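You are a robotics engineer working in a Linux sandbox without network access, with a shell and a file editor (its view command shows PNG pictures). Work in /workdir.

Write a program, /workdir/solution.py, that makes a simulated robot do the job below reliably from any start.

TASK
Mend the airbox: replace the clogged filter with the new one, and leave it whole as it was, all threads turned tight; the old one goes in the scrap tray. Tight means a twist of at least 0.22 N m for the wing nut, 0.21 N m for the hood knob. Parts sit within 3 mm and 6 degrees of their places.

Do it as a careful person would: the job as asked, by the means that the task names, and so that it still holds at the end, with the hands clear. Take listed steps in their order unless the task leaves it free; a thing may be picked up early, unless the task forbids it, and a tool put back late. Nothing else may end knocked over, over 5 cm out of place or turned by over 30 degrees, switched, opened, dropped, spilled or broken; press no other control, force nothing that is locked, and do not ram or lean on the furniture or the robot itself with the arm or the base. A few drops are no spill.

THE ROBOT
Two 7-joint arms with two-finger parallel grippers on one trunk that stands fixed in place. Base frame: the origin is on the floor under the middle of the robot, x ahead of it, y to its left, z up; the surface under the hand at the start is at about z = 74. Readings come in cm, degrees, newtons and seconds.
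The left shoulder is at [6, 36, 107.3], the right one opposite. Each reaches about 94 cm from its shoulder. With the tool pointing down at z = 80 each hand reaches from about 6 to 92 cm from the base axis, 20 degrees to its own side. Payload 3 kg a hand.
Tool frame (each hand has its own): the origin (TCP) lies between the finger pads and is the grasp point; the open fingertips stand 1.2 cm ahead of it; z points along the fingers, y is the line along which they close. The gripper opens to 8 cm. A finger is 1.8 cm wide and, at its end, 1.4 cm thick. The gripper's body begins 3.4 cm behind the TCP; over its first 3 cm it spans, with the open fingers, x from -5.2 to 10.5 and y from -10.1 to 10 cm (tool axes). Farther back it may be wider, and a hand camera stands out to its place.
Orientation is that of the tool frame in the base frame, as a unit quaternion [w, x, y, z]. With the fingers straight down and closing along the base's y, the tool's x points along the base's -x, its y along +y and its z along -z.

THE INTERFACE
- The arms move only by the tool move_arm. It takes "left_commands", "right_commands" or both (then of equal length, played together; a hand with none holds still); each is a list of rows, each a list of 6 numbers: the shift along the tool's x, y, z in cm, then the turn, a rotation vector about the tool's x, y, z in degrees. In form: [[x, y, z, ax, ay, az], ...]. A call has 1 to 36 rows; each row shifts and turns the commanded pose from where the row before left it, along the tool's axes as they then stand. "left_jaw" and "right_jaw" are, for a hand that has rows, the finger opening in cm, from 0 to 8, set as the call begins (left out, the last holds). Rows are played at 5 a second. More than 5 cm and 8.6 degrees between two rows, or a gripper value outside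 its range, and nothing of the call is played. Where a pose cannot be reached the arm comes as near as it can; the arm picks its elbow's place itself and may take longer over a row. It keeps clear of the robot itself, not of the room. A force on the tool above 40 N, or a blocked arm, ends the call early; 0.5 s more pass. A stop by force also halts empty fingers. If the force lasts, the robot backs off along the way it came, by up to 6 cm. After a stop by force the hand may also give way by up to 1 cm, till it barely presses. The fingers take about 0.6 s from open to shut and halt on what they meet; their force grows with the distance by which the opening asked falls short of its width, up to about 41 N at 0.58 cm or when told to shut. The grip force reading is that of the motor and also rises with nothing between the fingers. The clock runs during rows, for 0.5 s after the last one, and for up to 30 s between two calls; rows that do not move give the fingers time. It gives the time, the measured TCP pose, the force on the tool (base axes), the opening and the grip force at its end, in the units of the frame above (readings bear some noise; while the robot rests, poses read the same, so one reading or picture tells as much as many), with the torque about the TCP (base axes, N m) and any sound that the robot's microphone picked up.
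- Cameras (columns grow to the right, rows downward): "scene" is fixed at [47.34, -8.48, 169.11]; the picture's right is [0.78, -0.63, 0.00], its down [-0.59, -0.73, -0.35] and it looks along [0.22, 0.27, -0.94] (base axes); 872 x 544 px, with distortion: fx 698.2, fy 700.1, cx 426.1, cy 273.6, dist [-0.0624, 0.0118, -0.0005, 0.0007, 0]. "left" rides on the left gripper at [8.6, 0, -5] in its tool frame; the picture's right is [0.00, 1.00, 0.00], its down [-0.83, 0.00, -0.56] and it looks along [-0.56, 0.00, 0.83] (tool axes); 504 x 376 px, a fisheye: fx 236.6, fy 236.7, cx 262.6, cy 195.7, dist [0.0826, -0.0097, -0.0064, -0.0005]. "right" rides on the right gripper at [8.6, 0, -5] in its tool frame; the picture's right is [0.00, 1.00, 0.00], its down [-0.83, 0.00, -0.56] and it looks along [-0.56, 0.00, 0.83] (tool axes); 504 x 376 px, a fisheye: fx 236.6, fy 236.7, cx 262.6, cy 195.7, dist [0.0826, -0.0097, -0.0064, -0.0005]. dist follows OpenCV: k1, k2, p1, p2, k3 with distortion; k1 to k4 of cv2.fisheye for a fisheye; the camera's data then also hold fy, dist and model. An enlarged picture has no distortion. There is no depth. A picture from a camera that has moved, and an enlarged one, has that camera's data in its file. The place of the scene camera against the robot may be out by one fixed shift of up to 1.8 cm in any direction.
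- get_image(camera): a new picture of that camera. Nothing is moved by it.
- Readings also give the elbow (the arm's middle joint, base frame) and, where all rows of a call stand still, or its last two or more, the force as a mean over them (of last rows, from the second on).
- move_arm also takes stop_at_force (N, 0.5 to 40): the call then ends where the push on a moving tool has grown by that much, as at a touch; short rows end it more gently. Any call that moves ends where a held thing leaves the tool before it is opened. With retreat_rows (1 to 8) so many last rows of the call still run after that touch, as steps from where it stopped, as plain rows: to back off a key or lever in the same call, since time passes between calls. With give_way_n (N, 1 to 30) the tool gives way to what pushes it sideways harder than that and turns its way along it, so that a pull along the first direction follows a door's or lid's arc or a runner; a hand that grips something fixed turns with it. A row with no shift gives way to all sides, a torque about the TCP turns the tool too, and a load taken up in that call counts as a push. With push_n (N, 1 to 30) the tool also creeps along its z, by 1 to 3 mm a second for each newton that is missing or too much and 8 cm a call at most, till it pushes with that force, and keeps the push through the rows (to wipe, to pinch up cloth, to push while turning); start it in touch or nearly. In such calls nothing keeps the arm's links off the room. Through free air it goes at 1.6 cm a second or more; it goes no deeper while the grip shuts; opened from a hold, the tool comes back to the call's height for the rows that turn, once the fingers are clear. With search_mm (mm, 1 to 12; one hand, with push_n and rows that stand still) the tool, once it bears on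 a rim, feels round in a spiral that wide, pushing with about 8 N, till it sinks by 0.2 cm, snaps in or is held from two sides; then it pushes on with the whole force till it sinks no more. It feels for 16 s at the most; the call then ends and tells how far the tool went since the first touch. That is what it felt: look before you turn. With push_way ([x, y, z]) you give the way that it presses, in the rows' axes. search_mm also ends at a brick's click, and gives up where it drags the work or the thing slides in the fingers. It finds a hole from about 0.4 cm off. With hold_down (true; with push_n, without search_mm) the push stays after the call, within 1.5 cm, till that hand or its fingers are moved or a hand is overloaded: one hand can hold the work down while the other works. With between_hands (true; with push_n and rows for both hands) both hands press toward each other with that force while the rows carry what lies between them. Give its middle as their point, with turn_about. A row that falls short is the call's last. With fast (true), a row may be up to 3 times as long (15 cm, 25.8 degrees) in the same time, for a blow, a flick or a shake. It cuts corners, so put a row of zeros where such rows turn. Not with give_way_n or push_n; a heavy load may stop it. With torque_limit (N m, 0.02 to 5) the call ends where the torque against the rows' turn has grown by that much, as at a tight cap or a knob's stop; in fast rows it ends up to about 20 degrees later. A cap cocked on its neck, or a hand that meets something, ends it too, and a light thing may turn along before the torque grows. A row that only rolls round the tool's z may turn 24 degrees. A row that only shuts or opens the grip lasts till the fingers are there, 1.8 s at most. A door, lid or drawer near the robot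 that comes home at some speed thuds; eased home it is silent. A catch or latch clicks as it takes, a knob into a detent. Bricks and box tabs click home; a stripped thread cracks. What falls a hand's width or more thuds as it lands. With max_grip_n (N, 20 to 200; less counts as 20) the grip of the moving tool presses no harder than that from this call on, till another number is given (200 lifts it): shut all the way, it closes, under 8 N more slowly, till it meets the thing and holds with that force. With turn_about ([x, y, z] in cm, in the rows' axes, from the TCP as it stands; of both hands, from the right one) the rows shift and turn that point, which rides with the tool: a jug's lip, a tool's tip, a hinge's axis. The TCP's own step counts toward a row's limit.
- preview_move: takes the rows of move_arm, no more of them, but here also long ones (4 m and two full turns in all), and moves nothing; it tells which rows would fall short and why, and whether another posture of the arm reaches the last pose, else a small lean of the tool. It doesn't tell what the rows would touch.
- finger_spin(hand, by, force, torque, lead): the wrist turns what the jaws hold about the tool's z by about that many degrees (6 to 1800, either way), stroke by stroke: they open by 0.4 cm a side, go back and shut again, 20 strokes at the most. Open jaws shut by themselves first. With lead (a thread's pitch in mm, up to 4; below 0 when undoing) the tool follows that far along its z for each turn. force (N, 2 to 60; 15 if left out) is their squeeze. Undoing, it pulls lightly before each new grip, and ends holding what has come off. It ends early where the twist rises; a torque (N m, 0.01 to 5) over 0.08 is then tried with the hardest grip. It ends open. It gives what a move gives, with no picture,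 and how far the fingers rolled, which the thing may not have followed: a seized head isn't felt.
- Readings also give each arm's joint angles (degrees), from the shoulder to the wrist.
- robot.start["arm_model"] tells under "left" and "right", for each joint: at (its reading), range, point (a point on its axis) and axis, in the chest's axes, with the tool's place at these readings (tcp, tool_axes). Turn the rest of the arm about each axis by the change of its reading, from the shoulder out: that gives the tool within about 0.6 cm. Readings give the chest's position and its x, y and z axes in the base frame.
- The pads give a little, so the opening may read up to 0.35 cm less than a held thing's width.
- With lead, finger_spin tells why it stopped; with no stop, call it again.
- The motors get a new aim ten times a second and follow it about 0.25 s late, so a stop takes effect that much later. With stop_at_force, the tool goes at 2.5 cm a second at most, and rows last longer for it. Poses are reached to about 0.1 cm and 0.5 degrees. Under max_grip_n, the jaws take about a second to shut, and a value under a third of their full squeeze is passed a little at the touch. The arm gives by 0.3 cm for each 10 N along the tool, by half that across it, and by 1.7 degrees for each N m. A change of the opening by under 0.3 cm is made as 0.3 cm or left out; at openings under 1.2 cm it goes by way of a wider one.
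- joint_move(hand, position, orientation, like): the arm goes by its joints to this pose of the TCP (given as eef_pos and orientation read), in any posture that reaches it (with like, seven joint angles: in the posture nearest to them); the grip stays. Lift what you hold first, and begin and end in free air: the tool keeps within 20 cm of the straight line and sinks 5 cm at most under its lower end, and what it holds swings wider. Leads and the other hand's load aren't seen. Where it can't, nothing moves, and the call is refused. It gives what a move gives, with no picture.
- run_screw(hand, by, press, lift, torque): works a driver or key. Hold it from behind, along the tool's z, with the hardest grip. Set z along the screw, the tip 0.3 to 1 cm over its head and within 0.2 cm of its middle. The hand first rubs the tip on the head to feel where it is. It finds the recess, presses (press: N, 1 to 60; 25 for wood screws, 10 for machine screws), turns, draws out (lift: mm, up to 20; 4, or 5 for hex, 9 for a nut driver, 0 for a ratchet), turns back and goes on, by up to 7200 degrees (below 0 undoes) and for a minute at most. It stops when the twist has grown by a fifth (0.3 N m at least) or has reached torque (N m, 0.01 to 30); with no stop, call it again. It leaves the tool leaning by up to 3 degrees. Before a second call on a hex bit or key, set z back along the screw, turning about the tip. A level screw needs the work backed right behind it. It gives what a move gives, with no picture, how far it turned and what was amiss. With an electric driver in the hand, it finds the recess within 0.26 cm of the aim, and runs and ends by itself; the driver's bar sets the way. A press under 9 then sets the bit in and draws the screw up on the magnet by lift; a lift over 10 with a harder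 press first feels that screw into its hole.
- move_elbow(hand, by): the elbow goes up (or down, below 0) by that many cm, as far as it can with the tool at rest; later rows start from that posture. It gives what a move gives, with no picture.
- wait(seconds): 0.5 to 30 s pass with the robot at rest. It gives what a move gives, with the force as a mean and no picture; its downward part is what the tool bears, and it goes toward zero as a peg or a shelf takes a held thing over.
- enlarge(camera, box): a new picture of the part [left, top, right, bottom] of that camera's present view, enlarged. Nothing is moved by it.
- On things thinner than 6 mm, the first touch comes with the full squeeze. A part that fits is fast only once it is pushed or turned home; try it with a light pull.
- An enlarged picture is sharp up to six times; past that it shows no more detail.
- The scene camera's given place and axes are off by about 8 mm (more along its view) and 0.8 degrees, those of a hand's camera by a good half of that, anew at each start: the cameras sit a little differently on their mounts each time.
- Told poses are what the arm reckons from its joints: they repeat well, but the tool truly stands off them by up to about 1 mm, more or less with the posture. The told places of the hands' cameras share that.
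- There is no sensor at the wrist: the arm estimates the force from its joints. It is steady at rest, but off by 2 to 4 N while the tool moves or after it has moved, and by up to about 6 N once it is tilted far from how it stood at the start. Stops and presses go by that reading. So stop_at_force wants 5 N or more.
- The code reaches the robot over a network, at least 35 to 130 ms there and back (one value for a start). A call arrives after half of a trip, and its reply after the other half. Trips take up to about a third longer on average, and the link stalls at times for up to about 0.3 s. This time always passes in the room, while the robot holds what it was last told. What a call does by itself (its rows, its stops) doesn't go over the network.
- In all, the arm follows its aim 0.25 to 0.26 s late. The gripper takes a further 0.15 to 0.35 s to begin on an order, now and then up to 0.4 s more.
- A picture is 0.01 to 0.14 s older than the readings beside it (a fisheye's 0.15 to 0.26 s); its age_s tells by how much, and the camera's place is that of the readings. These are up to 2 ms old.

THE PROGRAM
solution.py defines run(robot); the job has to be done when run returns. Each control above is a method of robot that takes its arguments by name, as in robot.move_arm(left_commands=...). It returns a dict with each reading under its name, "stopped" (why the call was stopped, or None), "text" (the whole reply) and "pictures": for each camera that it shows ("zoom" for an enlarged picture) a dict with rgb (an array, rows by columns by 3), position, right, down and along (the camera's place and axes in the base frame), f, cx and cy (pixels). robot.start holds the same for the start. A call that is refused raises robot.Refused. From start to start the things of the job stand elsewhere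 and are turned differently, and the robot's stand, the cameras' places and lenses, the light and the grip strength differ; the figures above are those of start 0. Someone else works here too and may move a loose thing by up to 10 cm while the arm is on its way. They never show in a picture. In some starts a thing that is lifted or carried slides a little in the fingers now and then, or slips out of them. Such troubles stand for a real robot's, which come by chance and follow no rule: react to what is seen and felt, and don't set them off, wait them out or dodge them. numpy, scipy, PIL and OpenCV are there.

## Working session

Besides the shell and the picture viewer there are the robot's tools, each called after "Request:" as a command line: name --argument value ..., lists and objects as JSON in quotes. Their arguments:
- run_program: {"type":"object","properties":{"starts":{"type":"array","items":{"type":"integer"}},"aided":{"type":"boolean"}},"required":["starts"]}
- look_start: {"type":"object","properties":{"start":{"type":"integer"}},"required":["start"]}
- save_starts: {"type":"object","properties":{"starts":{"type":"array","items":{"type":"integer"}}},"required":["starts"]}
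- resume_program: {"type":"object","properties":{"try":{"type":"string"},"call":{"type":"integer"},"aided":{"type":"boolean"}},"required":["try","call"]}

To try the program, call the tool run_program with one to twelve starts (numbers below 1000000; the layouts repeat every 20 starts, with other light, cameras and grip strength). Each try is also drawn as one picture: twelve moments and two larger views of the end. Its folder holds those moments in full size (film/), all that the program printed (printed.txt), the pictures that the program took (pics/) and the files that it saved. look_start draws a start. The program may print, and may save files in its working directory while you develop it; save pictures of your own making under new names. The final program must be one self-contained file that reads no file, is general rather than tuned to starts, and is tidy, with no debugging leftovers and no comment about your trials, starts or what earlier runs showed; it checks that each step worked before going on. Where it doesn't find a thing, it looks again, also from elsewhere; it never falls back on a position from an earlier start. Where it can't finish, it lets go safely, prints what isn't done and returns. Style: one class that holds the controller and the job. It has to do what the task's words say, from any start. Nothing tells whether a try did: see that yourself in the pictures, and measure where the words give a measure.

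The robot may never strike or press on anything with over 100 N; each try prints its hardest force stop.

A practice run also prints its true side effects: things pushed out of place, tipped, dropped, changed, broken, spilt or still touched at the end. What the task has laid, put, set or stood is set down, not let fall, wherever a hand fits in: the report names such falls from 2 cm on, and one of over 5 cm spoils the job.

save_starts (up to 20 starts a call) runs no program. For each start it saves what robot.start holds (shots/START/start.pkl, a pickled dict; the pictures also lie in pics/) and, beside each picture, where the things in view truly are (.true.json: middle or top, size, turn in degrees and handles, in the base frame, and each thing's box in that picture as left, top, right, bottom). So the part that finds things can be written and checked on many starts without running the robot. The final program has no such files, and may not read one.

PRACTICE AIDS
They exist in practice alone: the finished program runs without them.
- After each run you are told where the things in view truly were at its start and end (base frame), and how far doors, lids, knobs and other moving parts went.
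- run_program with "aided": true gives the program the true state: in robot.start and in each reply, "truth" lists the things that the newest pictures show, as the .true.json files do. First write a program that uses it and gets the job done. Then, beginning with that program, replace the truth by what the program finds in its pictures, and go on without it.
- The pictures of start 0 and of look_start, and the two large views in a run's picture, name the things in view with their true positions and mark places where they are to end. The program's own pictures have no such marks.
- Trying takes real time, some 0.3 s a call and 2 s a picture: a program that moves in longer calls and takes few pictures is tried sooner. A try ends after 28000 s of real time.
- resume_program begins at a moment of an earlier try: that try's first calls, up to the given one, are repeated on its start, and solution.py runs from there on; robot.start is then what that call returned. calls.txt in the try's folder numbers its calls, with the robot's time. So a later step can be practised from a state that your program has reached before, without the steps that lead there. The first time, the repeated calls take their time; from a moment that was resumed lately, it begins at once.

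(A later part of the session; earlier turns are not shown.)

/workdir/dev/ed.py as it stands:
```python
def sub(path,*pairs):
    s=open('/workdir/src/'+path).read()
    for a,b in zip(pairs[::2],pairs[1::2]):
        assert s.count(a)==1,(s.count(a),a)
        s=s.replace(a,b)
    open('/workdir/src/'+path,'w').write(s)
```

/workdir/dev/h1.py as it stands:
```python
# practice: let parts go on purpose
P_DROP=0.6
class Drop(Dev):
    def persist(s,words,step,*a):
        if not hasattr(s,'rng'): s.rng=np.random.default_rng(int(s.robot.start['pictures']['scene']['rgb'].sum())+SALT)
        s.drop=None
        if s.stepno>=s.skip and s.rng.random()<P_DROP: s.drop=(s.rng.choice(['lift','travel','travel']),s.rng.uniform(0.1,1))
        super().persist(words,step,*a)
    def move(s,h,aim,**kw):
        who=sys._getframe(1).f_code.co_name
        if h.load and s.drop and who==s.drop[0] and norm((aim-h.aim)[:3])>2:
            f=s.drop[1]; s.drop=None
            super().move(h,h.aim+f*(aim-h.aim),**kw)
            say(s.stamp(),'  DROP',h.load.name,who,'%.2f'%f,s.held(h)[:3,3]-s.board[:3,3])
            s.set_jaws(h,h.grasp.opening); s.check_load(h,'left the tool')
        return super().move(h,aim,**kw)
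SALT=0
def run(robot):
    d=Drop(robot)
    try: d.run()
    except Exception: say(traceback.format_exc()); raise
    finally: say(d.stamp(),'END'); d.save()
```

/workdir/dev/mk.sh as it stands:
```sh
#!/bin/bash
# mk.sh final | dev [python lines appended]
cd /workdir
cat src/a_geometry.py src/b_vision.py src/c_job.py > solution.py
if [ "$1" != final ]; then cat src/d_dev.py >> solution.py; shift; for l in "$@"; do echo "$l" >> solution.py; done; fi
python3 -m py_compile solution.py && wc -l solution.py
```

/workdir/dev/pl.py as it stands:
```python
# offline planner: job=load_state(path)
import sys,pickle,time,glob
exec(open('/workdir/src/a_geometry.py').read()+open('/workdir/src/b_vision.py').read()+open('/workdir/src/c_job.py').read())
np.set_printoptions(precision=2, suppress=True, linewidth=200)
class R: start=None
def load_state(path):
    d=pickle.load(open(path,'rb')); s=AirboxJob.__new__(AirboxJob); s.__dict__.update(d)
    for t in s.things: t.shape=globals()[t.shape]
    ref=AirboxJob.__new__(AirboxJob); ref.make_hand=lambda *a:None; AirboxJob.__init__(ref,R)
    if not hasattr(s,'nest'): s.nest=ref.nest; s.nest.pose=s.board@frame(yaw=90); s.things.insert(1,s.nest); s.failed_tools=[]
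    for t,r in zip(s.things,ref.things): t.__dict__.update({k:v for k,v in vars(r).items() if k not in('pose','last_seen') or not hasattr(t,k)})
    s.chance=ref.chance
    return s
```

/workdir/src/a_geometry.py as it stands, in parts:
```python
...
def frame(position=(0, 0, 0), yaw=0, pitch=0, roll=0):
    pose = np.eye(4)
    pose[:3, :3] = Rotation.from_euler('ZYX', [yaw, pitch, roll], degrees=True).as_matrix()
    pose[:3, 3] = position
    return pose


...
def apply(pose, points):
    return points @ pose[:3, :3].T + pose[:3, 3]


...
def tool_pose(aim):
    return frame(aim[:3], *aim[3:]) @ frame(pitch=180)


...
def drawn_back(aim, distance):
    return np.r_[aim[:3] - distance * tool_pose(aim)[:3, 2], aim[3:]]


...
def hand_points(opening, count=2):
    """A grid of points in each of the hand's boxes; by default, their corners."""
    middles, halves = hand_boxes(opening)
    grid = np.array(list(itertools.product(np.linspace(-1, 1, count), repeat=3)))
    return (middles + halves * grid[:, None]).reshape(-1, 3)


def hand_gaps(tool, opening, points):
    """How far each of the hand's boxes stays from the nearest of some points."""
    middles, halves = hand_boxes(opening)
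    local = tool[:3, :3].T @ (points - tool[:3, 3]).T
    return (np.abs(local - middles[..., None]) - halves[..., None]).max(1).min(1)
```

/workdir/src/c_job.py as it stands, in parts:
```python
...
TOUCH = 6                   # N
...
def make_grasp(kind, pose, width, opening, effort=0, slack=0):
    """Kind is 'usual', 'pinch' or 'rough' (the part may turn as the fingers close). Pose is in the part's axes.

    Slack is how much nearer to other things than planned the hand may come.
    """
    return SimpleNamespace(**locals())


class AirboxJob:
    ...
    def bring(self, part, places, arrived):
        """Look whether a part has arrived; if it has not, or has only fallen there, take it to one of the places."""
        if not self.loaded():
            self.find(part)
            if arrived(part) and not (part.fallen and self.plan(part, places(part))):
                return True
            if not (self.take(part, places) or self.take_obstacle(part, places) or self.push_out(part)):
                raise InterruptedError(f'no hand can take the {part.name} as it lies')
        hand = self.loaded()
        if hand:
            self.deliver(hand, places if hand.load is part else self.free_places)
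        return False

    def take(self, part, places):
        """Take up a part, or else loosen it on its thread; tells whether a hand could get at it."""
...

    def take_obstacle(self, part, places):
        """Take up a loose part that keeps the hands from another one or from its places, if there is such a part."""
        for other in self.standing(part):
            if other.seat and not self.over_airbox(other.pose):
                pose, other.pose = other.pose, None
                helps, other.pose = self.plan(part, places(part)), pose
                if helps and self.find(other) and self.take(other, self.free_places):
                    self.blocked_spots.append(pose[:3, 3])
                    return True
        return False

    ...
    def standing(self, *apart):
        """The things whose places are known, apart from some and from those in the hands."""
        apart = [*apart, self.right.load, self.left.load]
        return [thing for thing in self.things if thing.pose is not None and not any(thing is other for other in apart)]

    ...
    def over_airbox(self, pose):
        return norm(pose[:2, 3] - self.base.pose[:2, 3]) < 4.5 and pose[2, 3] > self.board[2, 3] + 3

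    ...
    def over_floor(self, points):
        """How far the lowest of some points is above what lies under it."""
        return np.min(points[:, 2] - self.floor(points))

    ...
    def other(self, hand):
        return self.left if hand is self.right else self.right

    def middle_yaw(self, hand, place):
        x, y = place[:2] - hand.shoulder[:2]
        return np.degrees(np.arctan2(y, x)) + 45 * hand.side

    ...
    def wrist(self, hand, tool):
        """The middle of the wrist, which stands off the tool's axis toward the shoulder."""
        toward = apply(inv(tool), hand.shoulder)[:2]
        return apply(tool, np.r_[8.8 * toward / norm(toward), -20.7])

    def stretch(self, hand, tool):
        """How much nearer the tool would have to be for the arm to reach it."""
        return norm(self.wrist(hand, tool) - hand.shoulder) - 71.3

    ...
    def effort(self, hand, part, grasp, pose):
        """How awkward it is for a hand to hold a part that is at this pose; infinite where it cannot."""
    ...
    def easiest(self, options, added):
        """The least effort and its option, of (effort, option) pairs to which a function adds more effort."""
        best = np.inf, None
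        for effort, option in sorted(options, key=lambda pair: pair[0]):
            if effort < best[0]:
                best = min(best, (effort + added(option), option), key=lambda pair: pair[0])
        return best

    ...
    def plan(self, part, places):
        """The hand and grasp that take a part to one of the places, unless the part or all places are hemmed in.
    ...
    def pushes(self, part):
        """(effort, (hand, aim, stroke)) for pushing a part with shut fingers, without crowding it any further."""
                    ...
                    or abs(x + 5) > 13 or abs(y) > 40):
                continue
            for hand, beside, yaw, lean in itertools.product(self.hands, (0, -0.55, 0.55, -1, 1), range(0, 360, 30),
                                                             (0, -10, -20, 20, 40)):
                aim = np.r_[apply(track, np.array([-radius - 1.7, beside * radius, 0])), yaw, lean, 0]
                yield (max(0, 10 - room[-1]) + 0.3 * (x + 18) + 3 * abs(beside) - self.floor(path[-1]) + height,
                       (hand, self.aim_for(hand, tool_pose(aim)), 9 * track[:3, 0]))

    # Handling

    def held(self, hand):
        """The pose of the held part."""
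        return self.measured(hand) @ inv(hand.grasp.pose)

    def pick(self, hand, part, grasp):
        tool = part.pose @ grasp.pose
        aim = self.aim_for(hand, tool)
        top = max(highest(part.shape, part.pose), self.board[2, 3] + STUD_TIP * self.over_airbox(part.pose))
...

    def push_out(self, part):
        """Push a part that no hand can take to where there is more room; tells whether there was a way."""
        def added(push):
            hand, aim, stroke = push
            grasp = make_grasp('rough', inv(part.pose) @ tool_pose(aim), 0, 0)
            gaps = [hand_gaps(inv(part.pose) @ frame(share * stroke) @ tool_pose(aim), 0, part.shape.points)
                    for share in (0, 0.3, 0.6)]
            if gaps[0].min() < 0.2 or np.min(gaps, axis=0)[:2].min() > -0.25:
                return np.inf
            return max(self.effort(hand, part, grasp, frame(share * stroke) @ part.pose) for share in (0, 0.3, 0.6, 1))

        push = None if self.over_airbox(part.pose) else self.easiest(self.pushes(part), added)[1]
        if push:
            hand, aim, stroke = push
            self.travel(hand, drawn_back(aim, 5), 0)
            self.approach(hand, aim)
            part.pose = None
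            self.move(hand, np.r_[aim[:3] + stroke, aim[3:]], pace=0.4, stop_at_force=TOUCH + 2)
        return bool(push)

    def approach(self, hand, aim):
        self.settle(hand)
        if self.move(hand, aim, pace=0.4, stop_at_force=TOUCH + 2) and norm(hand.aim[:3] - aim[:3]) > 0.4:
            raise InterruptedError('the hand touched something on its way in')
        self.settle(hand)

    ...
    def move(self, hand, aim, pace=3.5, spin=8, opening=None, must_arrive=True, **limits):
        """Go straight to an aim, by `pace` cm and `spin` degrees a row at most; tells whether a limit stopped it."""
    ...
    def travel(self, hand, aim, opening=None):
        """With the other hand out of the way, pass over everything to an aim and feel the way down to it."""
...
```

```bash
cd /workdir; cat > dev/pu2.py <<'E'
exec(open('/workdir/dev/pl.py').read())
def why(s,part):
    best=[]
    for c,(hand,aim,stroke) in s.pushes(part):
        gaps=[hand_gaps(inv(part.pose)@frame(sh*stroke)@tool_pose(aim),0,part.shape.points) for sh in (0,.3,.6)]
        if gaps[0].min()<0.2 or np.min(gaps,axis=0)[:2].min()>-0.25 or abs(aim[3]-s.middle_yaw(hand,aim))>122: continue
        worst=(9,'')
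        for sh in (0,.3,.6,1):
            tool=frame(sh*stroke)@tool_pose(aim)
            items=[(s.over_floor(apply(tool,hand_points(0)))+.2,'floor'),(-s.stretch(hand,tool)+.25,'reach')]
            for t in s.standing(part):
                P=apply(t.pose,t.shape.points); g=hand_gaps(tool,0,P); items+=[(g.min(),t.name+str(g.argmin())),(norm(P-s.wrist(hand,tool),axis=1).min()-7.5,'w '+t.name)]
            x,_,z=apply(inv(s.board)@tool,hand_points(0)).T; items.append((np.min((z+1.4-2.1*(x-12))[x>12],initial=3),'leaflet'))
            worst=min(worst,min(items))
        best.append((round(worst[0],2),worst[1],hand.name,(aim[:2]-s.board[:2,3]).round(1).tolist(),aim[3:5].round().tolist(),stroke[:2].round().tolist()))
    for b in sorted(best,reverse=True)[:3]: print('   ',b)
for name,d in (('nut',(-.72,5.8)),('knob',(-5.1,-1.43)),('knob',(5.1,.5)),('nut',(5,-5.8)),('plate',None)):
    s=load_state(sorted(glob.glob('/workdir/runs/035_start49/state_*.pkl'))[-1]); t=getattr(s,name)
    if d: t.pose=s.board@frame([*d,0],20)
    print(name,d); why(s,t)
E
python3 dev/pu2.py
```

```text
nut (-0.72, 5.8)
    (np.float64(-0.82), 'old filter3', 'left', [1.9, 3.2], [-150.0, -20.0], [-4.0, 8.0])
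    (np.float64(-1.03), 'old filter3', 'left', [1.9, 3.2], [-120.0, -20.0], [-4.0, 8.0])
    (np.float64(-1.2), 'hood4', 'left', [2.8, 6.8], [-90.0, -0.0], [-9.0, 0.0])
knob (-5.1, -1.43)
    (np.float64(-0.45), 'airbox base2', 'left', [-4.9, -5.3], [-120.0, 40.0], [-4.0, 8.0])
    (np.float64(-0.46), 'nest0', 'right', [-3.0, -4.7], [60.0, -20.0], [-8.0, 4.0])
    (np.float64(-0.47), 'nest0', 'right', [-3.0, -4.7], [60.0, -10.0], [-8.0, 4.0])
knob (5.1, 0.5)
    (np.float64(-0.83), 'leaflet', 'right', [5.1, 3.9], [180.0, -0.0], [-0.0, -9.0])
    (np.float64(-0.83), 'leaflet', 'left', [5.1, 3.9], [-180.0, -0.0], [-0.0, -9.0])
    (np.float64(-0.85), 'leaflet', 'right', [5.1, -2.9], [180.0, -0.0], [0.0, 9.0])
nut (5, -5.8)
    (np.float64(-0.62), 'old filter4', 'right', [8.4, -3.6], [0.0, 20.0], [-5.0, -8.0])
    (np.float64(-0.62), 'old filter4', 'left', [8.4, -3.6], [-0.0, 20.0], [-5.0, -8.0])
    (np.float64(-0.69), 'old filter3', 'right', [4.0, -2.2], [150.0, -10.0], [-0.0, -9.0])
plate None
    (np.float64(-1.48), 'leaflet', 'right', [11.8, 29.7], [-0.0, -10.0], [-8.0, 4.0])
    (np.float64(-1.48), 'leaflet', 'left', [11.8, 29.7], [-0.0, -10.0], [-8.0, 4.0])
    (np.float64(-1.56), 'leaflet', 'right', [11.8, 29.7], [180.0, 40.0], [-8.0, 4.0])
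```

```bash
cd /workdir; cat > /tmp/e8.py <<'E'
exec(open('/workdir/dev/ed.py').read())
s=open('/workdir/src/c_job.py').read()
i=s.index('    def push_out('); j=s.index('    def approach(')
s=s[:i]+'''    def push_out(self, part):
        """Push a part to where there is more room; tells whether there was a way."""
        push = self.best_push(part)
        if push:
            hand, aim, stroke = push
            self.travel(hand, drawn_back(aim, 5), 0)
            self.approach(hand, aim)
            part.pose = None
            self.move(hand, np.r_[aim[:3] + stroke, aim[3:]], pace=0.4, stop_at_force=TOUCH + 2)
        return bool(push)

'''+s[j:]
open('/workdir/src/c_job.py','w').write(s)
sub('c_job.py','''    # Handling
''','''    def best_push(self, part):
        """The easiest push in which the fingers meet the part and the hand meets nothing else."""
        def added(push):
            hand, aim, stroke = push
            grasp = make_grasp('rough', inv(part.pose) @ tool_pose(aim), 0, 0, slack=0.2)
            poses = [frame(share * stroke) @ part.pose for share in (0, 0.3, 0.6, 1)]
            gaps = np.array([hand_gaps(inv(part.pose) @ pose @ grasp.pose, 0, part.shape.points) for pose in poses[:3]])
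            if gaps[0].min() < 0.2 or gaps[:, :2].min() > -0.25:
                return np.inf
            return max(self.effort(hand, part, grasp, pose) for pose in poses)

        return None if self.over_airbox(part.pose) else self.easiest(self.pushes(part), added)[1]

    # Handling
''',
'''            if not (self.take(part, places) or self.take_obstacle(part, places) or self.push_out(part)):
''','''            if not (self.take(part, places) or self.take_obstacle(part, lambda: self.plan(part, places(part)))
                    or self.push_out(part) or self.take_obstacle(part, lambda: self.best_push(part))):
''',
'''    def take_obstacle(self, part, places):
        """Take up a loose part that keeps the hands from another one or from its places, if there is such a part."""''',
'''    def take_obstacle(self, part, way):
        """Take up a loose part without which there would be a way to move another; tells whether there is one."""''',
"helps, other.pose = self.plan(part, places(part)), pose","helps, other.pose = way(), pose")
E
python3 /tmp/e8.py; sed -i 's/^P_DROP=0.6/P_DROP=0.45/; s/^SALT=0/SALT=1/' dev/h1.py; dev/mk.sh dev "$(cat dev/h1.py)"
```

```text
1679 solution.py
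```

Request:
run_program --starts '[42,44,46,47,50,51]' --aided true

```text
start 42: the program ran to its end; ended at 4992 s after 1943 calls; force stops 0; side effects: air old was dropped, not set down; picture: runs/036_start42/film.png
truly, at the start (base frame, cm): new filter middle [64.6, -25.8, 77.7], turned 70.0 degrees; red airbox hood middle [70.0, -5.0, 83.5], turned -90.0 degrees; hood knob middle [70.0, -5.0, 88.4], turned -90.0 degrees; scrap tray top [72.5, 16.5, 75.8], turned -90.0 degrees; scrap tray middle [72.5, 16.5, 76.8], turned -90.0 degrees; airbox base middle [70.0, -5.0, 81.9], turned -90.0 degrees; airbox board middle [65.5, -5.0, 75.2], turned -90.0 degrees
truly, at the end (base frame, cm): new filter middle [64.6, -25.8, 77.7], turned 70.0 degrees; filter retaining plate middle [58.6, -15.0, 76.2], turned 0.0 degrees; red airbox hood middle [58.4, 15.0, 79.3], turned 0.0 degrees; wing nut middle [61.6, -10.6, 76.1], turned -39.0 degrees; hood knob middle [58.5, -5.0, 76.3], turned 52.0 degrees; clogged filter middle [71.5, 5.6, 79.1], turned -88.0 degrees; scrap tray top [72.5, 16.5, 75.8], turned -90.0 degrees
Trying again to take off the hood: the hood slipped out of the fingers.
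Trying again to take off the wing nut: the wing nut slipped out of the fingers.
Trying again to take off the retaining plate: the retaining plate slipped out of the fingers.
Trying again to put the old filter in the tray: the old filter slipped out of the fingers.
Trying again to put the old filter in the tray: the old filter was not found.
Trying again to put the old filter in the tray: the old filter is no longer where it was.
Trying again to put the old filter in the tray: the old filter is no longer where it was.
Trying again to put the old filter in the tray: the old filter was not found.
Trying again to put the old filter in the tray: the old filter was not found.
Trying again to put the old filter in the tray: the old filter was not found.
Trying again to put the old filter in the tray: the old filter was not found.
Trying again to put the old filter in the tray: the old filter was not found.
Trying again to put the old filter in the tray: the old filter was not found.
Trying again to put the old filter in the tray: the old filter was not found.
Trying again to put the old filter in the tray: the old filter is no longer where it was.
Trying again to put the old filter in the tray: the old filter was not found.
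Trying again to put the old filter in the tray: the old filter was not found.
Trying again to put the old filter in the tray: the old filter was not found.
Trying again to put the old filter in the tray: the old filter was not found.
Stopped: could not put the old filter in the tray. Not done: put the old filter in the tray, fit the new filter, fit the retaining plate, fit the wing nut, tighten the wing nut, fit the hood, fit the hood knob, tighten the hood knob, check that the old filter is still in the tray

start 44: the program ran to its end; ended at 1617 s after 807 calls; force stops 0; side effects: none; picture: runs/036_start44/film.png
truly, at the start (base frame, cm): new filter middle [77.3, -7.9, 77.7], turned 151.0 degrees; red airbox hood middle [70.0, 5.0, 83.5], turned -90.0 degrees; hood knob middle [70.0, 5.0, 88.4], turned -90.0 degrees; scrap tray top [72.5, 26.5, 75.8], turned -90.0 degrees; airbox base middle [70.0, 5.0, 81.9], turned -90.0 degrees; airbox board middle [65.5, 5.0, 75.2], turned -90.0 degrees; scrap tray middle [72.5, 26.5, 76.8], turned -90.0 degrees
truly, at the end (base frame, cm): red airbox hood middle [70.0, 5.1, 83.5], turned 89.0 degrees; hood knob middle [70.0, 5.0, 88.4], turned 107.0 degrees; clogged filter middle [72.4, 26.4, 78.1], turned 31.0 degrees; scrap tray top [72.5, 26.5, 75.8], turned -90.0 degrees
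Trying again to take off the retaining plate: the retaining plate slipped out of the fingers.
Trying again to fit the new filter: the new filter slipped out of the fingers.
Trying again to fit the hood: the hood slipped out of the fingers.
Trying again to fit the hood knob: the hood knob slipped out of the fingers.
Done: the airbox has its new filter and is closed tight; the old filter is in the tray.

start 46: the program ran to its end; ended at 1497 s after 772 calls; force stops 0; side effects: none; picture: runs/036_start46/film.png
truly, at the start (base frame, cm): new filter middle [69.8, -25.5, 77.7], turned -80.0 degrees; red airbox hood middle [70.0, -10.0, 83.5], turned -90.0 degrees; hood knob middle [70.0, -10.0, 88.4], turned -90.0 degrees; scrap tray top [72.5, 11.5, 75.8], turned -90.0 degrees; scrap tray middle [72.5, 11.5, 76.8], turned -90.0 degrees; airbox base middle [70.0, -10.0, 81.9], turned -90.0 degrees; airbox board middle [65.5, -10.0, 75.2], turned -90.0 degrees
truly, at the end (base frame, cm): new filter middle [70.0, -9.9, 81.9], turned -91.0 degrees; red airbox hood middle [70.1, -9.9, 83.5], turned -90.0 degrees; hood knob middle [70.0, -10.0, 88.4], turned 87.0 degrees; clogged filter middle [72.5, 11.7, 78.1], turned -90.0 degrees; scrap tray top [72.5, 11.5, 75.8], turned -90.0 degrees
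Trying again to take off the hood: the hood slipped out of the fingers.
Trying again to take off the wing nut: the wing nut slipped out of the fingers.
Trying again to take off the retaining plate: the retaining plate slipped out of the fingers.
Trying again to fit the hood knob: the hood knob slipped out of the fingers.
Done: the airbox has its new filter and is closed tight; the old filter is in the tray.

start 47: the program ran to its end; ended at 2128 s after 1033 calls; force stops 0; side effects: none; picture: runs/036_start47/film.png
truly, at the start (base frame, cm): new filter middle [53.6, -31.2, 77.7], turned 12.0 degrees; red airbox hood middle [50.0, -5.0, 83.5], turned -90.0 degrees; hood knob middle [50.0, -5.0, 88.4], turned -90.0 degrees; scrap tray top [52.5, 16.5, 75.8], turned -90.0 degrees; scrap tray middle [52.5, 16.5, 76.8], turned -90.0 degrees; airbox leaflet middle [76.7, -1.4, 87.3], turned -86.0 degrees; airbox base middle [50.0, -5.0, 81.9], turned -90.0 degrees; airbox board middle [45.5, -5.0, 75.2], turned -90.0 degrees
truly, at the end (base frame, cm): new filter middle [50.1, -5.0, 81.9], turned -91.0 degrees; red airbox hood middle [50.0, -5.0, 83.5], turned -91.0 degrees; hood knob middle [50.0, -5.0, 88.4], turned -5.0 degrees; clogged filter middle [52.5, 16.6, 78.1], turned -120.0 degrees; scrap tray top [52.5, 16.5, 75.8], turned -90.0 degrees; scrap tray middle [52.5, 16.5, 76.8], turned -90.0 degrees
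Trying again to take off the wing nut: the wing nut slipped out of the fingers.
Trying again to take off the wing nut: the wing nut slipped out of the fingers.
Trying again to take off the retaining plate: the retaining plate slipped out of the fingers.
Trying again to put the old filter in the tray: the old filter slipped out of the fingers.
Trying again to fit the new filter: the new filter slipped out of the fingers.
Trying again to fit the new filter: the right arm did not get through (it fell short).
Trying again to fit the new filter: the new filter slipped out of the fingers.
Trying again to fit the retaining plate: the retaining plate slipped out of the fingers.
Trying again to fit the retaining plate: the hand touched something on its way in.
Trying again to fit the hood knob: the hood knob slipped out of the fingers.
Done: the airbox has its new filter and is closed tight; the old filter is in the tray.

start 50: the program ran to its end; ended at 3583 s after 1537 calls; force stops 0; side effects: none; picture: runs/036_start50/film.png
truly, at the start (base frame, cm): new filter middle [68.5, -7.7, 77.7], turned 99.0 degrees; red airbox hood middle [60.0, 10.0, 83.5], turned -90.0 degrees; hood knob middle [60.0, 10.0, 88.4], turned -90.0 degrees; scrap tray top [62.5, 31.5, 75.8], turned -90.0 degrees; scrap tray middle [62.5, 31.5, 76.8], turned -90.0 degrees; airbox base middle [60.0, 10.0, 81.9], turned -90.0 degrees; airbox board middle [55.5, 10.0, 75.2], turned -90.0 degrees; airbox leaflet middle [83.9, 13.6, 87.3], turned -88.0 degrees
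truly, at the end (base frame, cm): red airbox hood middle [60.0, 9.9, 83.5], turned -90.0 degrees; hood knob middle [60.0, 10.0, 88.4], turned 163.0 degrees; clogged filter middle [62.4, 31.4, 78.1], turned -1.0 degrees; scrap tray top [62.5, 31.5, 75.8], turned -90.0 degrees; scrap tray middle [62.5, 31.5, 76.8], turned -90.0 degrees; spark plug packet middle [53.0, -62.5, 75.0], turned -6.0 degrees
Trying again to take off the retaining plate: the retaining plate slipped out of the fingers.
Trying again to put the old filter in the tray: the old filter slipped out of the fingers.
Trying again to put the old filter in the tray: no hand can take the old filter as it lies.
Trying again to put the old filter in the tray: no hand can take the old filter as it lies.
Trying again to put the old filter in the tray: no hand can take the old filter as it lies.
Trying again to put the old filter in the tray: no hand can take the old filter as it lies.
Trying again to fit the retaining plate: the retaining plate slipped out of the fingers.
Trying again to fit the hood knob: the hood knob slipped out of the fingers.
Done: the airbox has its new filter and is closed tight; the old filter is in the tray.

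start 51: the program ran to its end; ended at 1761 s after 908 calls; force stops 0; side effects: none; picture: runs/036_start51/film.png
truly, at the start (base frame, cm): new filter middle [64.4, -26.3, 77.7], turned 124.0 degrees; red airbox hood middle [65.0, -5.0, 83.5], turned -90.0 degrees; hood knob middle [65.0, -5.0, 88.4], turned -90.0 degrees; scrap tray top [67.5, 16.5, 75.8], turned -90.0 degrees; scrap tray middle [67.5, 16.5, 76.8], turned -90.0 degrees; airbox base middle [65.0, -5.0, 81.9], turned -90.0 degrees
truly, at the end (base frame, cm): new filter middle [65.1, -5.1, 81.9], turned -91.0 degrees; red airbox hood middle [65.0, -5.1, 83.5], turned -90.0 degrees; hood knob middle [65.0, -5.0, 88.4], turned 161.0 degrees; clogged filter middle [67.6, 16.6, 78.1], turned -90.0 degrees; scrap tray top [67.5, 16.5, 75.8], turned -90.0 degrees
Trying again to take off the hood knob: the hood knob slipped out of the fingers.
Trying again to take off the wing nut: the wing nut slipped out of the fingers.
Trying again to take off the wing nut: the wing nut slipped out of the fingers.
Trying again to take off the retaining plate: the retaining plate slipped out of the fingers.
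Trying again to fit the retaining plate: the retaining plate slipped out of the fingers.
Trying again to fit the hood knob: the hood knob slipped out of the fingers.
Done: the airbox has its new filter and is closed tight; the old filter is in the tray.
```

```bash
cd /workdir; ls; ls src dev; wc -l src/*; python3 dev/drops.py 036
```

```text
__pycache__
dev
pics
runs
shots
solution.py
src
start0
dev:
ab.py
ab2.py
ba.py
calib.py
cs.py
cs2.py
drops.py
e1.py
e10.py
e11.py
e12.py
e13.py
e14.py
e15.py
e16.py
e2.py
e3.py
e4.py
e5.py
e6.py
e7.py
e8.py
e9.py
ed.py
ev.py
fit.py
h1.py
lg.py
lib0.py
lib1.py
mc.py
mk.sh
mont.py
old
pl.py
pu.py
pu2.py
shapefit.py
shapes.py
show.py
v.py
vis.py
x1.py
x2.py

src:
a_geometry.py
b_vision.py
c_job.py
d_dev.py
  208 src/a_geometry.py
  261 src/b_vision.py
 1071 src/c_job.py
  117 src/d_dev.py
 1657 total
42 OK ('hood', 't', [-1, 2, 14]) F4(0,1,7 m0.86 36/36)
42 OK ('ng nut', 't', [-8, -6, 14]) F4(-8,-6,0 m0.86 0/0)
42 OK (' plate', 't', [-4, -5, 14]) F4(1,-10,0 m0.83 0/0) p4.1 p4.1
42 END ('filter', 't', [1, 12, 14]) !old filter was F308(1,0,3 m0.43 35/22) !old filter is F181(1,-1,3 m0.28 35/22) !old filter is !old filter was !old filter was !old filter was !old filter was
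44 OK (' plate', 't', [-9, 16, 14]) F4(-9,16,0 m0.85 0/0)
44 OK ('filter', 'l', [7, -13, 14]) F4(7,-13,0 m0.88 0/0)
44 OK ('hood', 't', [-2, -4, 14]) F17(-13,-13,8 m0.70 179/180) p5.7 HO
44 OK ('d knob', 'l', [-12, 0, 14]) F4(-12,0,0 m0.91 0/0)
46 OK ('hood', 'l', [0, 0, 10]) F4(0,0,4 m0.87 0/0)
46 OK ('ng nut', 't', [-9, -6, 14]) F4(-9,-6,0 m0.84 0/0)
46 OK (' plate', 't', [-5, -12, 14]) F4(-5,-12,0 m0.83 0/0)
46 OK ('d knob', 'l', [-12, 0, 3]) F4(-11,0,0 m0.93 0/0)
47 slip ('ng nut', 'l', [0, 0, 14]) F4(0,0,10 m0.81 0/0)
47 OK REAL wing nut  F4(0,0,10 m0.82 0/0)
47 OK (' plate', 't', [0, -12, 14]) F4(0,-12,0 m0.84 0/0)
47 OK ('filter', 'l', [0, 0, 13]) F12(0,0,4 m0.85 0/0)
47 slip ('filter', 't', [2, -13, 14]) !right arm did F3(7,-17,2 m0.91 90/90) p4.6 HO
47 OK REAL new filte F3(-8,-38,1 m0.84 90/90) p4.6 HO
47 OK (' plate', 't', [0, -1, 14]) F41(-5,-3,0 m0.74 16/16) p3.9 !hand touched something F8(-5,-3,0 m0.76 16/16) p3.9 F2(-6,-10,0 m0.87 0/0)
47 OK ('d knob', 't', [-2, 0, 14]) F7(-2,0,12 m0.87 0/0)
50 OK (' plate', 't', [-9, 16, 14]) F4(-9,16,0 m0.78 0/0)
50 OK ('filter', 't', [2, 14, 14]) F197(2,0,4 m0.38 52/0) F2(-11,0,0 m0.90 0/0) F191(2,0,3 m0.19 53/0) PUSH !hand can take F193(2,0,3 m0.26 53/0) PUSH !hand can take F193(2,0,3 m0.20 53/0) PUSH
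50 OK (' plate', 't', [-9, 15, 14]) F4(-9,15,0 m0.82 0/0)
50 OK ('d knob', 'l', [-6, 10, 9]) F4(-6,10,0 m0.88 0/0)
51 OK ('d knob', 't', [-2, 0, 14]) F4(-1,0,12 m0.82 14/14)
51 slip ('ng nut', 'l', [0, 0, 12]) F6(0,0,10 m0.78 0/0)
51 OK REAL wing nut  F6(0,0,10 m0.76 0/0)
51 OK (' plate', 't', [-2, -3, 14]) F17(-11,-15,0 m0.82 0/0)
51 OK (' plate', 't', [-8, -18, 14]) F4(-8,-18,0 m0.79 0/0)
51 OK ('d knob', 't', [-8, 0, 14]) F4(-8,0,0 m0.94 0/0)
```

```bash
cd /workdir; cat src/a_geometry.py
```

```text
"""Replace the clogged filter of an airbox.

Each thing is a small polygon model whose outline is fitted to enlarged pictures of the hand cameras. Every step
begins by looking where its part is, and is repeated until the part is seen where it belongs.

Lengths are in cm and angles in degrees. A pose is a 4 x 4 matrix; the origin of a thing is the middle of its foot.
An aim is (x, y, z, yaw, lean, roll) of a tool: with all angles zero it points down with its camera toward the
robot, and a lean above zero raises the camera. InterruptedError ends one attempt at a step, RuntimeError the job.
"""
import functools
import itertools
from types import SimpleNamespace

import cv2
import numpy as np
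from numpy.linalg import inv, norm
from scipy.optimize import least_squares
from scipy.spatial import ConvexHull
from scipy.spatial.transform import Rotation


# Poses

def frame(position=(0, 0, 0), yaw=0, pitch=0, roll=0):
    pose = np.eye(4)
    pose[:3, :3] = Rotation.from_euler('ZYX', [yaw, pitch, roll], degrees=True).as_matrix()
    pose[:3, 3] = position
    return pose


def nudge(change):
    """The pose for a shift and a rotation vector."""
    pose = np.eye(4)
    pose[:3, :3] = Rotation.from_rotvec(change[3:], degrees=True).as_matrix()
    pose[:3, 3] = change[:3]
    return pose


def offset(start, end):
    """The shift and rotation vector from one pose to another, in the axes of the first."""
    step = inv(start) @ end
    return np.r_[step[:3, 3], Rotation.from_matrix(step[:3, :3]).as_rotvec(degrees=True)]


def changed(pose, pivot, change):
    """A pose, shifted and turned in the axes of a pivot."""
    return pivot @ nudge(change) @ inv(pivot) @ pose


def apply(pose, points):
    return points @ pose[:3, :3].T + pose[:3, 3]


def wrap(angle, period=360):
    return (angle + period / 2) % period - period / 2


def yaw_of(pose):
    return np.degrees(np.arctan2(pose[1, 0], pose[0, 0]))


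def tilt_of(pose):
    return np.degrees(np.arccos(np.clip(pose[2, 2], -1, 1)))


def tool_pose(aim):
    return frame(aim[:3], *aim[3:]) @ frame(pitch=180)


def aim_of(pose, near_yaw):
    x, y, z = pose[2, :3]
    return np.r_[pose[:3, 3], near_yaw + wrap(yaw_of(pose) + 180 - near_yaw),
                 np.degrees([np.arctan2(x, np.hypot(y, z)), np.arctan2(y, -z)])]


def at_height(aim, height):
    return np.r_[aim[:2], height, aim[3:]]


def drawn_back(aim, distance):
    return np.r_[aim[:3] - distance * tool_pose(aim)[:3, 2], aim[3:]]


# Shapes, each made of lofts: closed stacks of rings with equally many corners

def oval(half, profile, steps=12, wide=0):
    """Rings of arcs whose centres lie at x = +-half and y = +-wide, one for each (radius, z)."""
    turn = np.linspace(-np.pi / 2, np.pi / 2, steps + 1)
    side = np.repeat([1, -1], steps + 1)
    cos, sin = side * np.tile(np.cos(turn), 2), side * np.tile(np.sin(turn), 2)
    return np.array([np.c_[(r > 0) * half * side + r * cos, (r > 0) * wide * np.sign(sin) + r * sin, z + 0 * cos]
                     for r, z in profile])


def star(lobe, count, profile):
    """Rings that repeat the (angle, radius) corners of one lobe, one for each (scale, z)."""
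    turn = np.radians([angle + 360 * k / count for k in range(count) for angle, _ in lobe])
    ring = np.c_[np.cos(turn), np.sin(turn)] * np.array([[radius] for _, radius in lobe] * count)
    return np.array([np.c_[scale * ring, np.full(len(ring), z)] for scale, z in profile])


def slab(corners, half):
    """A polygon of (y, z) corners, drawn out to x = +-half."""
    corners = np.array(corners, float)
    middle = corners.mean(0)
    return np.array([np.insert(middle + scale * (corners - middle), 0, x, axis=1)
                     for scale, x in ((0, half), (1, half), (1, -half), (0, -half))])


def make_shape(*lofts):
    """Faces, edges (each with the normals on its two sides) and surface points of some lofts."""
    quads, normals, areas, edges, sides = [], [], [], [], []
    for ring in lofts:
        beside, above = np.roll(ring, -1, 1), np.roll(ring, -1, 0)
        quad = np.stack([ring, beside, np.roll(beside, -1, 0), above], 2)
        normal = np.cross(quad[:, :, 2] - quad[:, :, 0], quad[:, :, 3] - quad[:, :, 1])
        if np.sum(normal * ring) < 0:
            quad, normal = quad[:, :, ::-1], -normal
        area = norm(normal, axis=2)
        real = area > 1e-7
        normal = normal / np.maximum(area, 1e-9)[..., None]
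        filled = np.where(real[..., None], normal, np.roll(normal, -1, 1))
        quads.append(quad[real])
        normals.append(normal[real])
        areas.append(area[real])
        edges += [np.stack([ring, end], 2).reshape(-1, 2, 3) for end in (beside, above)]
        sides += [np.stack([n, np.roll(n, 1, axis)], 2).reshape(-1, 2, 3) for axis, n in enumerate((normal, filled))]
    quads, normals, areas, edges, sides = map(np.concatenate, (quads, normals, areas, edges, sides))
    bend = (sides[:, 0] * sides[:, 1]).sum(1)
    keep = (norm(sides, axis=2).min(1) > 0.5) & (norm(edges[:, 1] - edges[:, 0], axis=1) > 1e-6) & (bend < 0.9999)
    points = np.vstack([edges[keep, 0] * (1 - k) + edges[keep, 1] * k for k in np.linspace(0, 1, 15)])
    hull = points[ConvexHull(points).vertices]
    centre = np.average(quads.mean(1), axis=0, weights=areas)
    return SimpleNamespace(quads=quads, normals=normals, edges=edges[keep], sides=sides[keep], sharp=bend[keep] < 0.8,
                           points=points[np.unique(np.round(points / 0.25), axis=0, return_index=True)[1]],
                           hull=hull, centre=centre, radius=norm(hull - centre, axis=1).max())


def resting_poses(shape):
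    """The different ways in which a shape can lie on the plane z = 0, with its centre over the origin; upright first."""
    hull, poses = ConvexHull(shape.hull), []
    for corners, plane in zip(shape.hull[hull.simplices], hull.equations):
        down, height = plane[:3], -plane[:3] @ shape.centre - plane[3]
        shares = np.linalg.lstsq(corners.T - shape.centre[:, None], down, rcond=None)[0]
        pose = np.eye(4)
        pose[:3, :3] = Rotation.align_vectors([0, 0, -1], down)[0].as_matrix()
        pose[:3, 3] = [0, 0, height] - pose[:3, :3] @ shape.centre
        if shares.min() > -1e-6:
            poses.append((height, pose))
    distinct = []
    for _, pose in sorted(poses, key=lambda entry: entry[0]):
        if all(abs(tilt_of(pose) - tilt_of(other)) > 15 for other in distinct):
            distinct.append(pose)
    return sorted(distinct, key=tilt_of)


def lowest(shape, pose):
    return apply(pose, shape.hull)[:, 2].min()


def highest(shape, pose):
    return apply(pose, shape.hull)[:, 2].max()


WING = slab([(0.6, 0.02), (1.666, 0.72), (1.666, 1.38), (1.035, 1.38), (0.6, 0.62)], 0.183)
NUT = make_shape(oval(0, [(0.745, 0), (0.745, 0.76), (0.43, 0.76), (0.43, 0)]), WING, WING * [-1, -1, 1])
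KNOB = make_shape(star([(-7.5, 1.6), (7.5, 1.6), (22, 1.35), (30, 1.33), (38, 1.35)], 6,
                       [(0, 0.58), (1, 0.58), (1, 1.58), (0.877, 1.79), (0, 1.79)]),
                  oval(0, [(0.87, 0), (0.87, 0.59), (0.25, 0.59), (0.25, 0)]))
HOOD = make_shape(np.r_[oval(2.01, [(2.91, 0), (2.76, 7.7), (2.51, 7.9)]), oval(0, [(0.37, 7.9), (0.37, 7.52)]),
                        oval(2.01, [(2.55, 7.52), (2.7, 0)])])
PLATE = make_shape(np.r_[oval(1.9, [(1.0, 0), (1.0, 0.48), (2.08, 0.48), (2.08, 0.67)]),
                         oval(0.99, [(0.99, 0.67), (0.99, 1.6)]), oval(0, [(0.46, 1.6), (0.46, 0)])])
FILTER = make_shape(oval(1.9, [(2.19, 0), (2.19, 0.35), (2.16, 0.35), (2.16, 4.25), (2.19, 4.25), (2.19, 4.6),
                               (1.11, 4.6), (1.11, 0)]))
BASE = make_shape(oval(2.0, [(0, 3.97), (3.3, 3.97), (3.3, 4.65), (3.11, 4.65), (3.0, 4.2), (0, 4.2)]),
                  oval(1.93, [(1.0, 4.2), (0.98, 4.5), (0.77, 4.5), (0.77, 4.2)]),
                  oval(0, [(0, 4.2), (0.38, 4.2), (0.38, 10.79), (0.235, 10.79), (0.235, 13), (0, 13)], 8))
NEST = make_shape(oval(4.1, [(0, 0), (0.1, 0), (0.1, 1), (0, 1)], 2, 3.4),
                  oval(1, [(0, 1), (2, 1), (2, 3.9), (0, 3.9)]))
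TRAY = make_shape(oval(6.03, [(0, 0), (0.89, 0), (0.95, 2.73), (0.72, 2.73), (0.56, 0.4), (0, 0.4)], 9, 4.52))
FINGER = make_shape(slab([(0, 1.2), (1.4, 1.2), (1.6, -0.9), (3.2, -3.4), (1.4, -3.4), (0, -0.9)], 0.9))


@functools.lru_cache(64)
def hand_boxes(opening):
    """Middles and half sizes of boxes round the fingers, palm, camera and wrist, in the tool's axes."""
    side = opening / 2 + 0.7
    boxes = np.array([[(0, side, -1.1), (0.9, 0.7, 2.3)], [(0, -side, -1.1), (0.9, 0.7, 2.3)],
                      [(0, 0, -4.2), (2.3, 10.2, 0.8)], [(0, 0, -7.5), (3.2, 10.2, 2.5)],
                      [(6.8, 0, -6.4), (3.8, 2.2, 2.5)], [(0, 0, -16.4), (5.2, 5.2, 10)]])
    return boxes[:, 0], boxes[:, 1]


@functools.lru_cache(64)
def hand_points(opening, count=2):
    """A grid of points in each of the hand's boxes; by default, their corners."""
    middles, halves = hand_boxes(opening)
    grid = np.array(list(itertools.product(np.linspace(-1, 1, count), repeat=3)))
    return (middles + halves * grid[:, None]).reshape(-1, 3)


def hand_gaps(tool, opening, points):
    """How far each of the hand's boxes stays from the nearest of some points."""
    middles, halves = hand_boxes(opening)
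    local = tool[:3, :3].T @ (points - tool[:3, 3]).T
    return (np.abs(local - middles[..., None]) - halves[..., None]).max(1).min(1)
```

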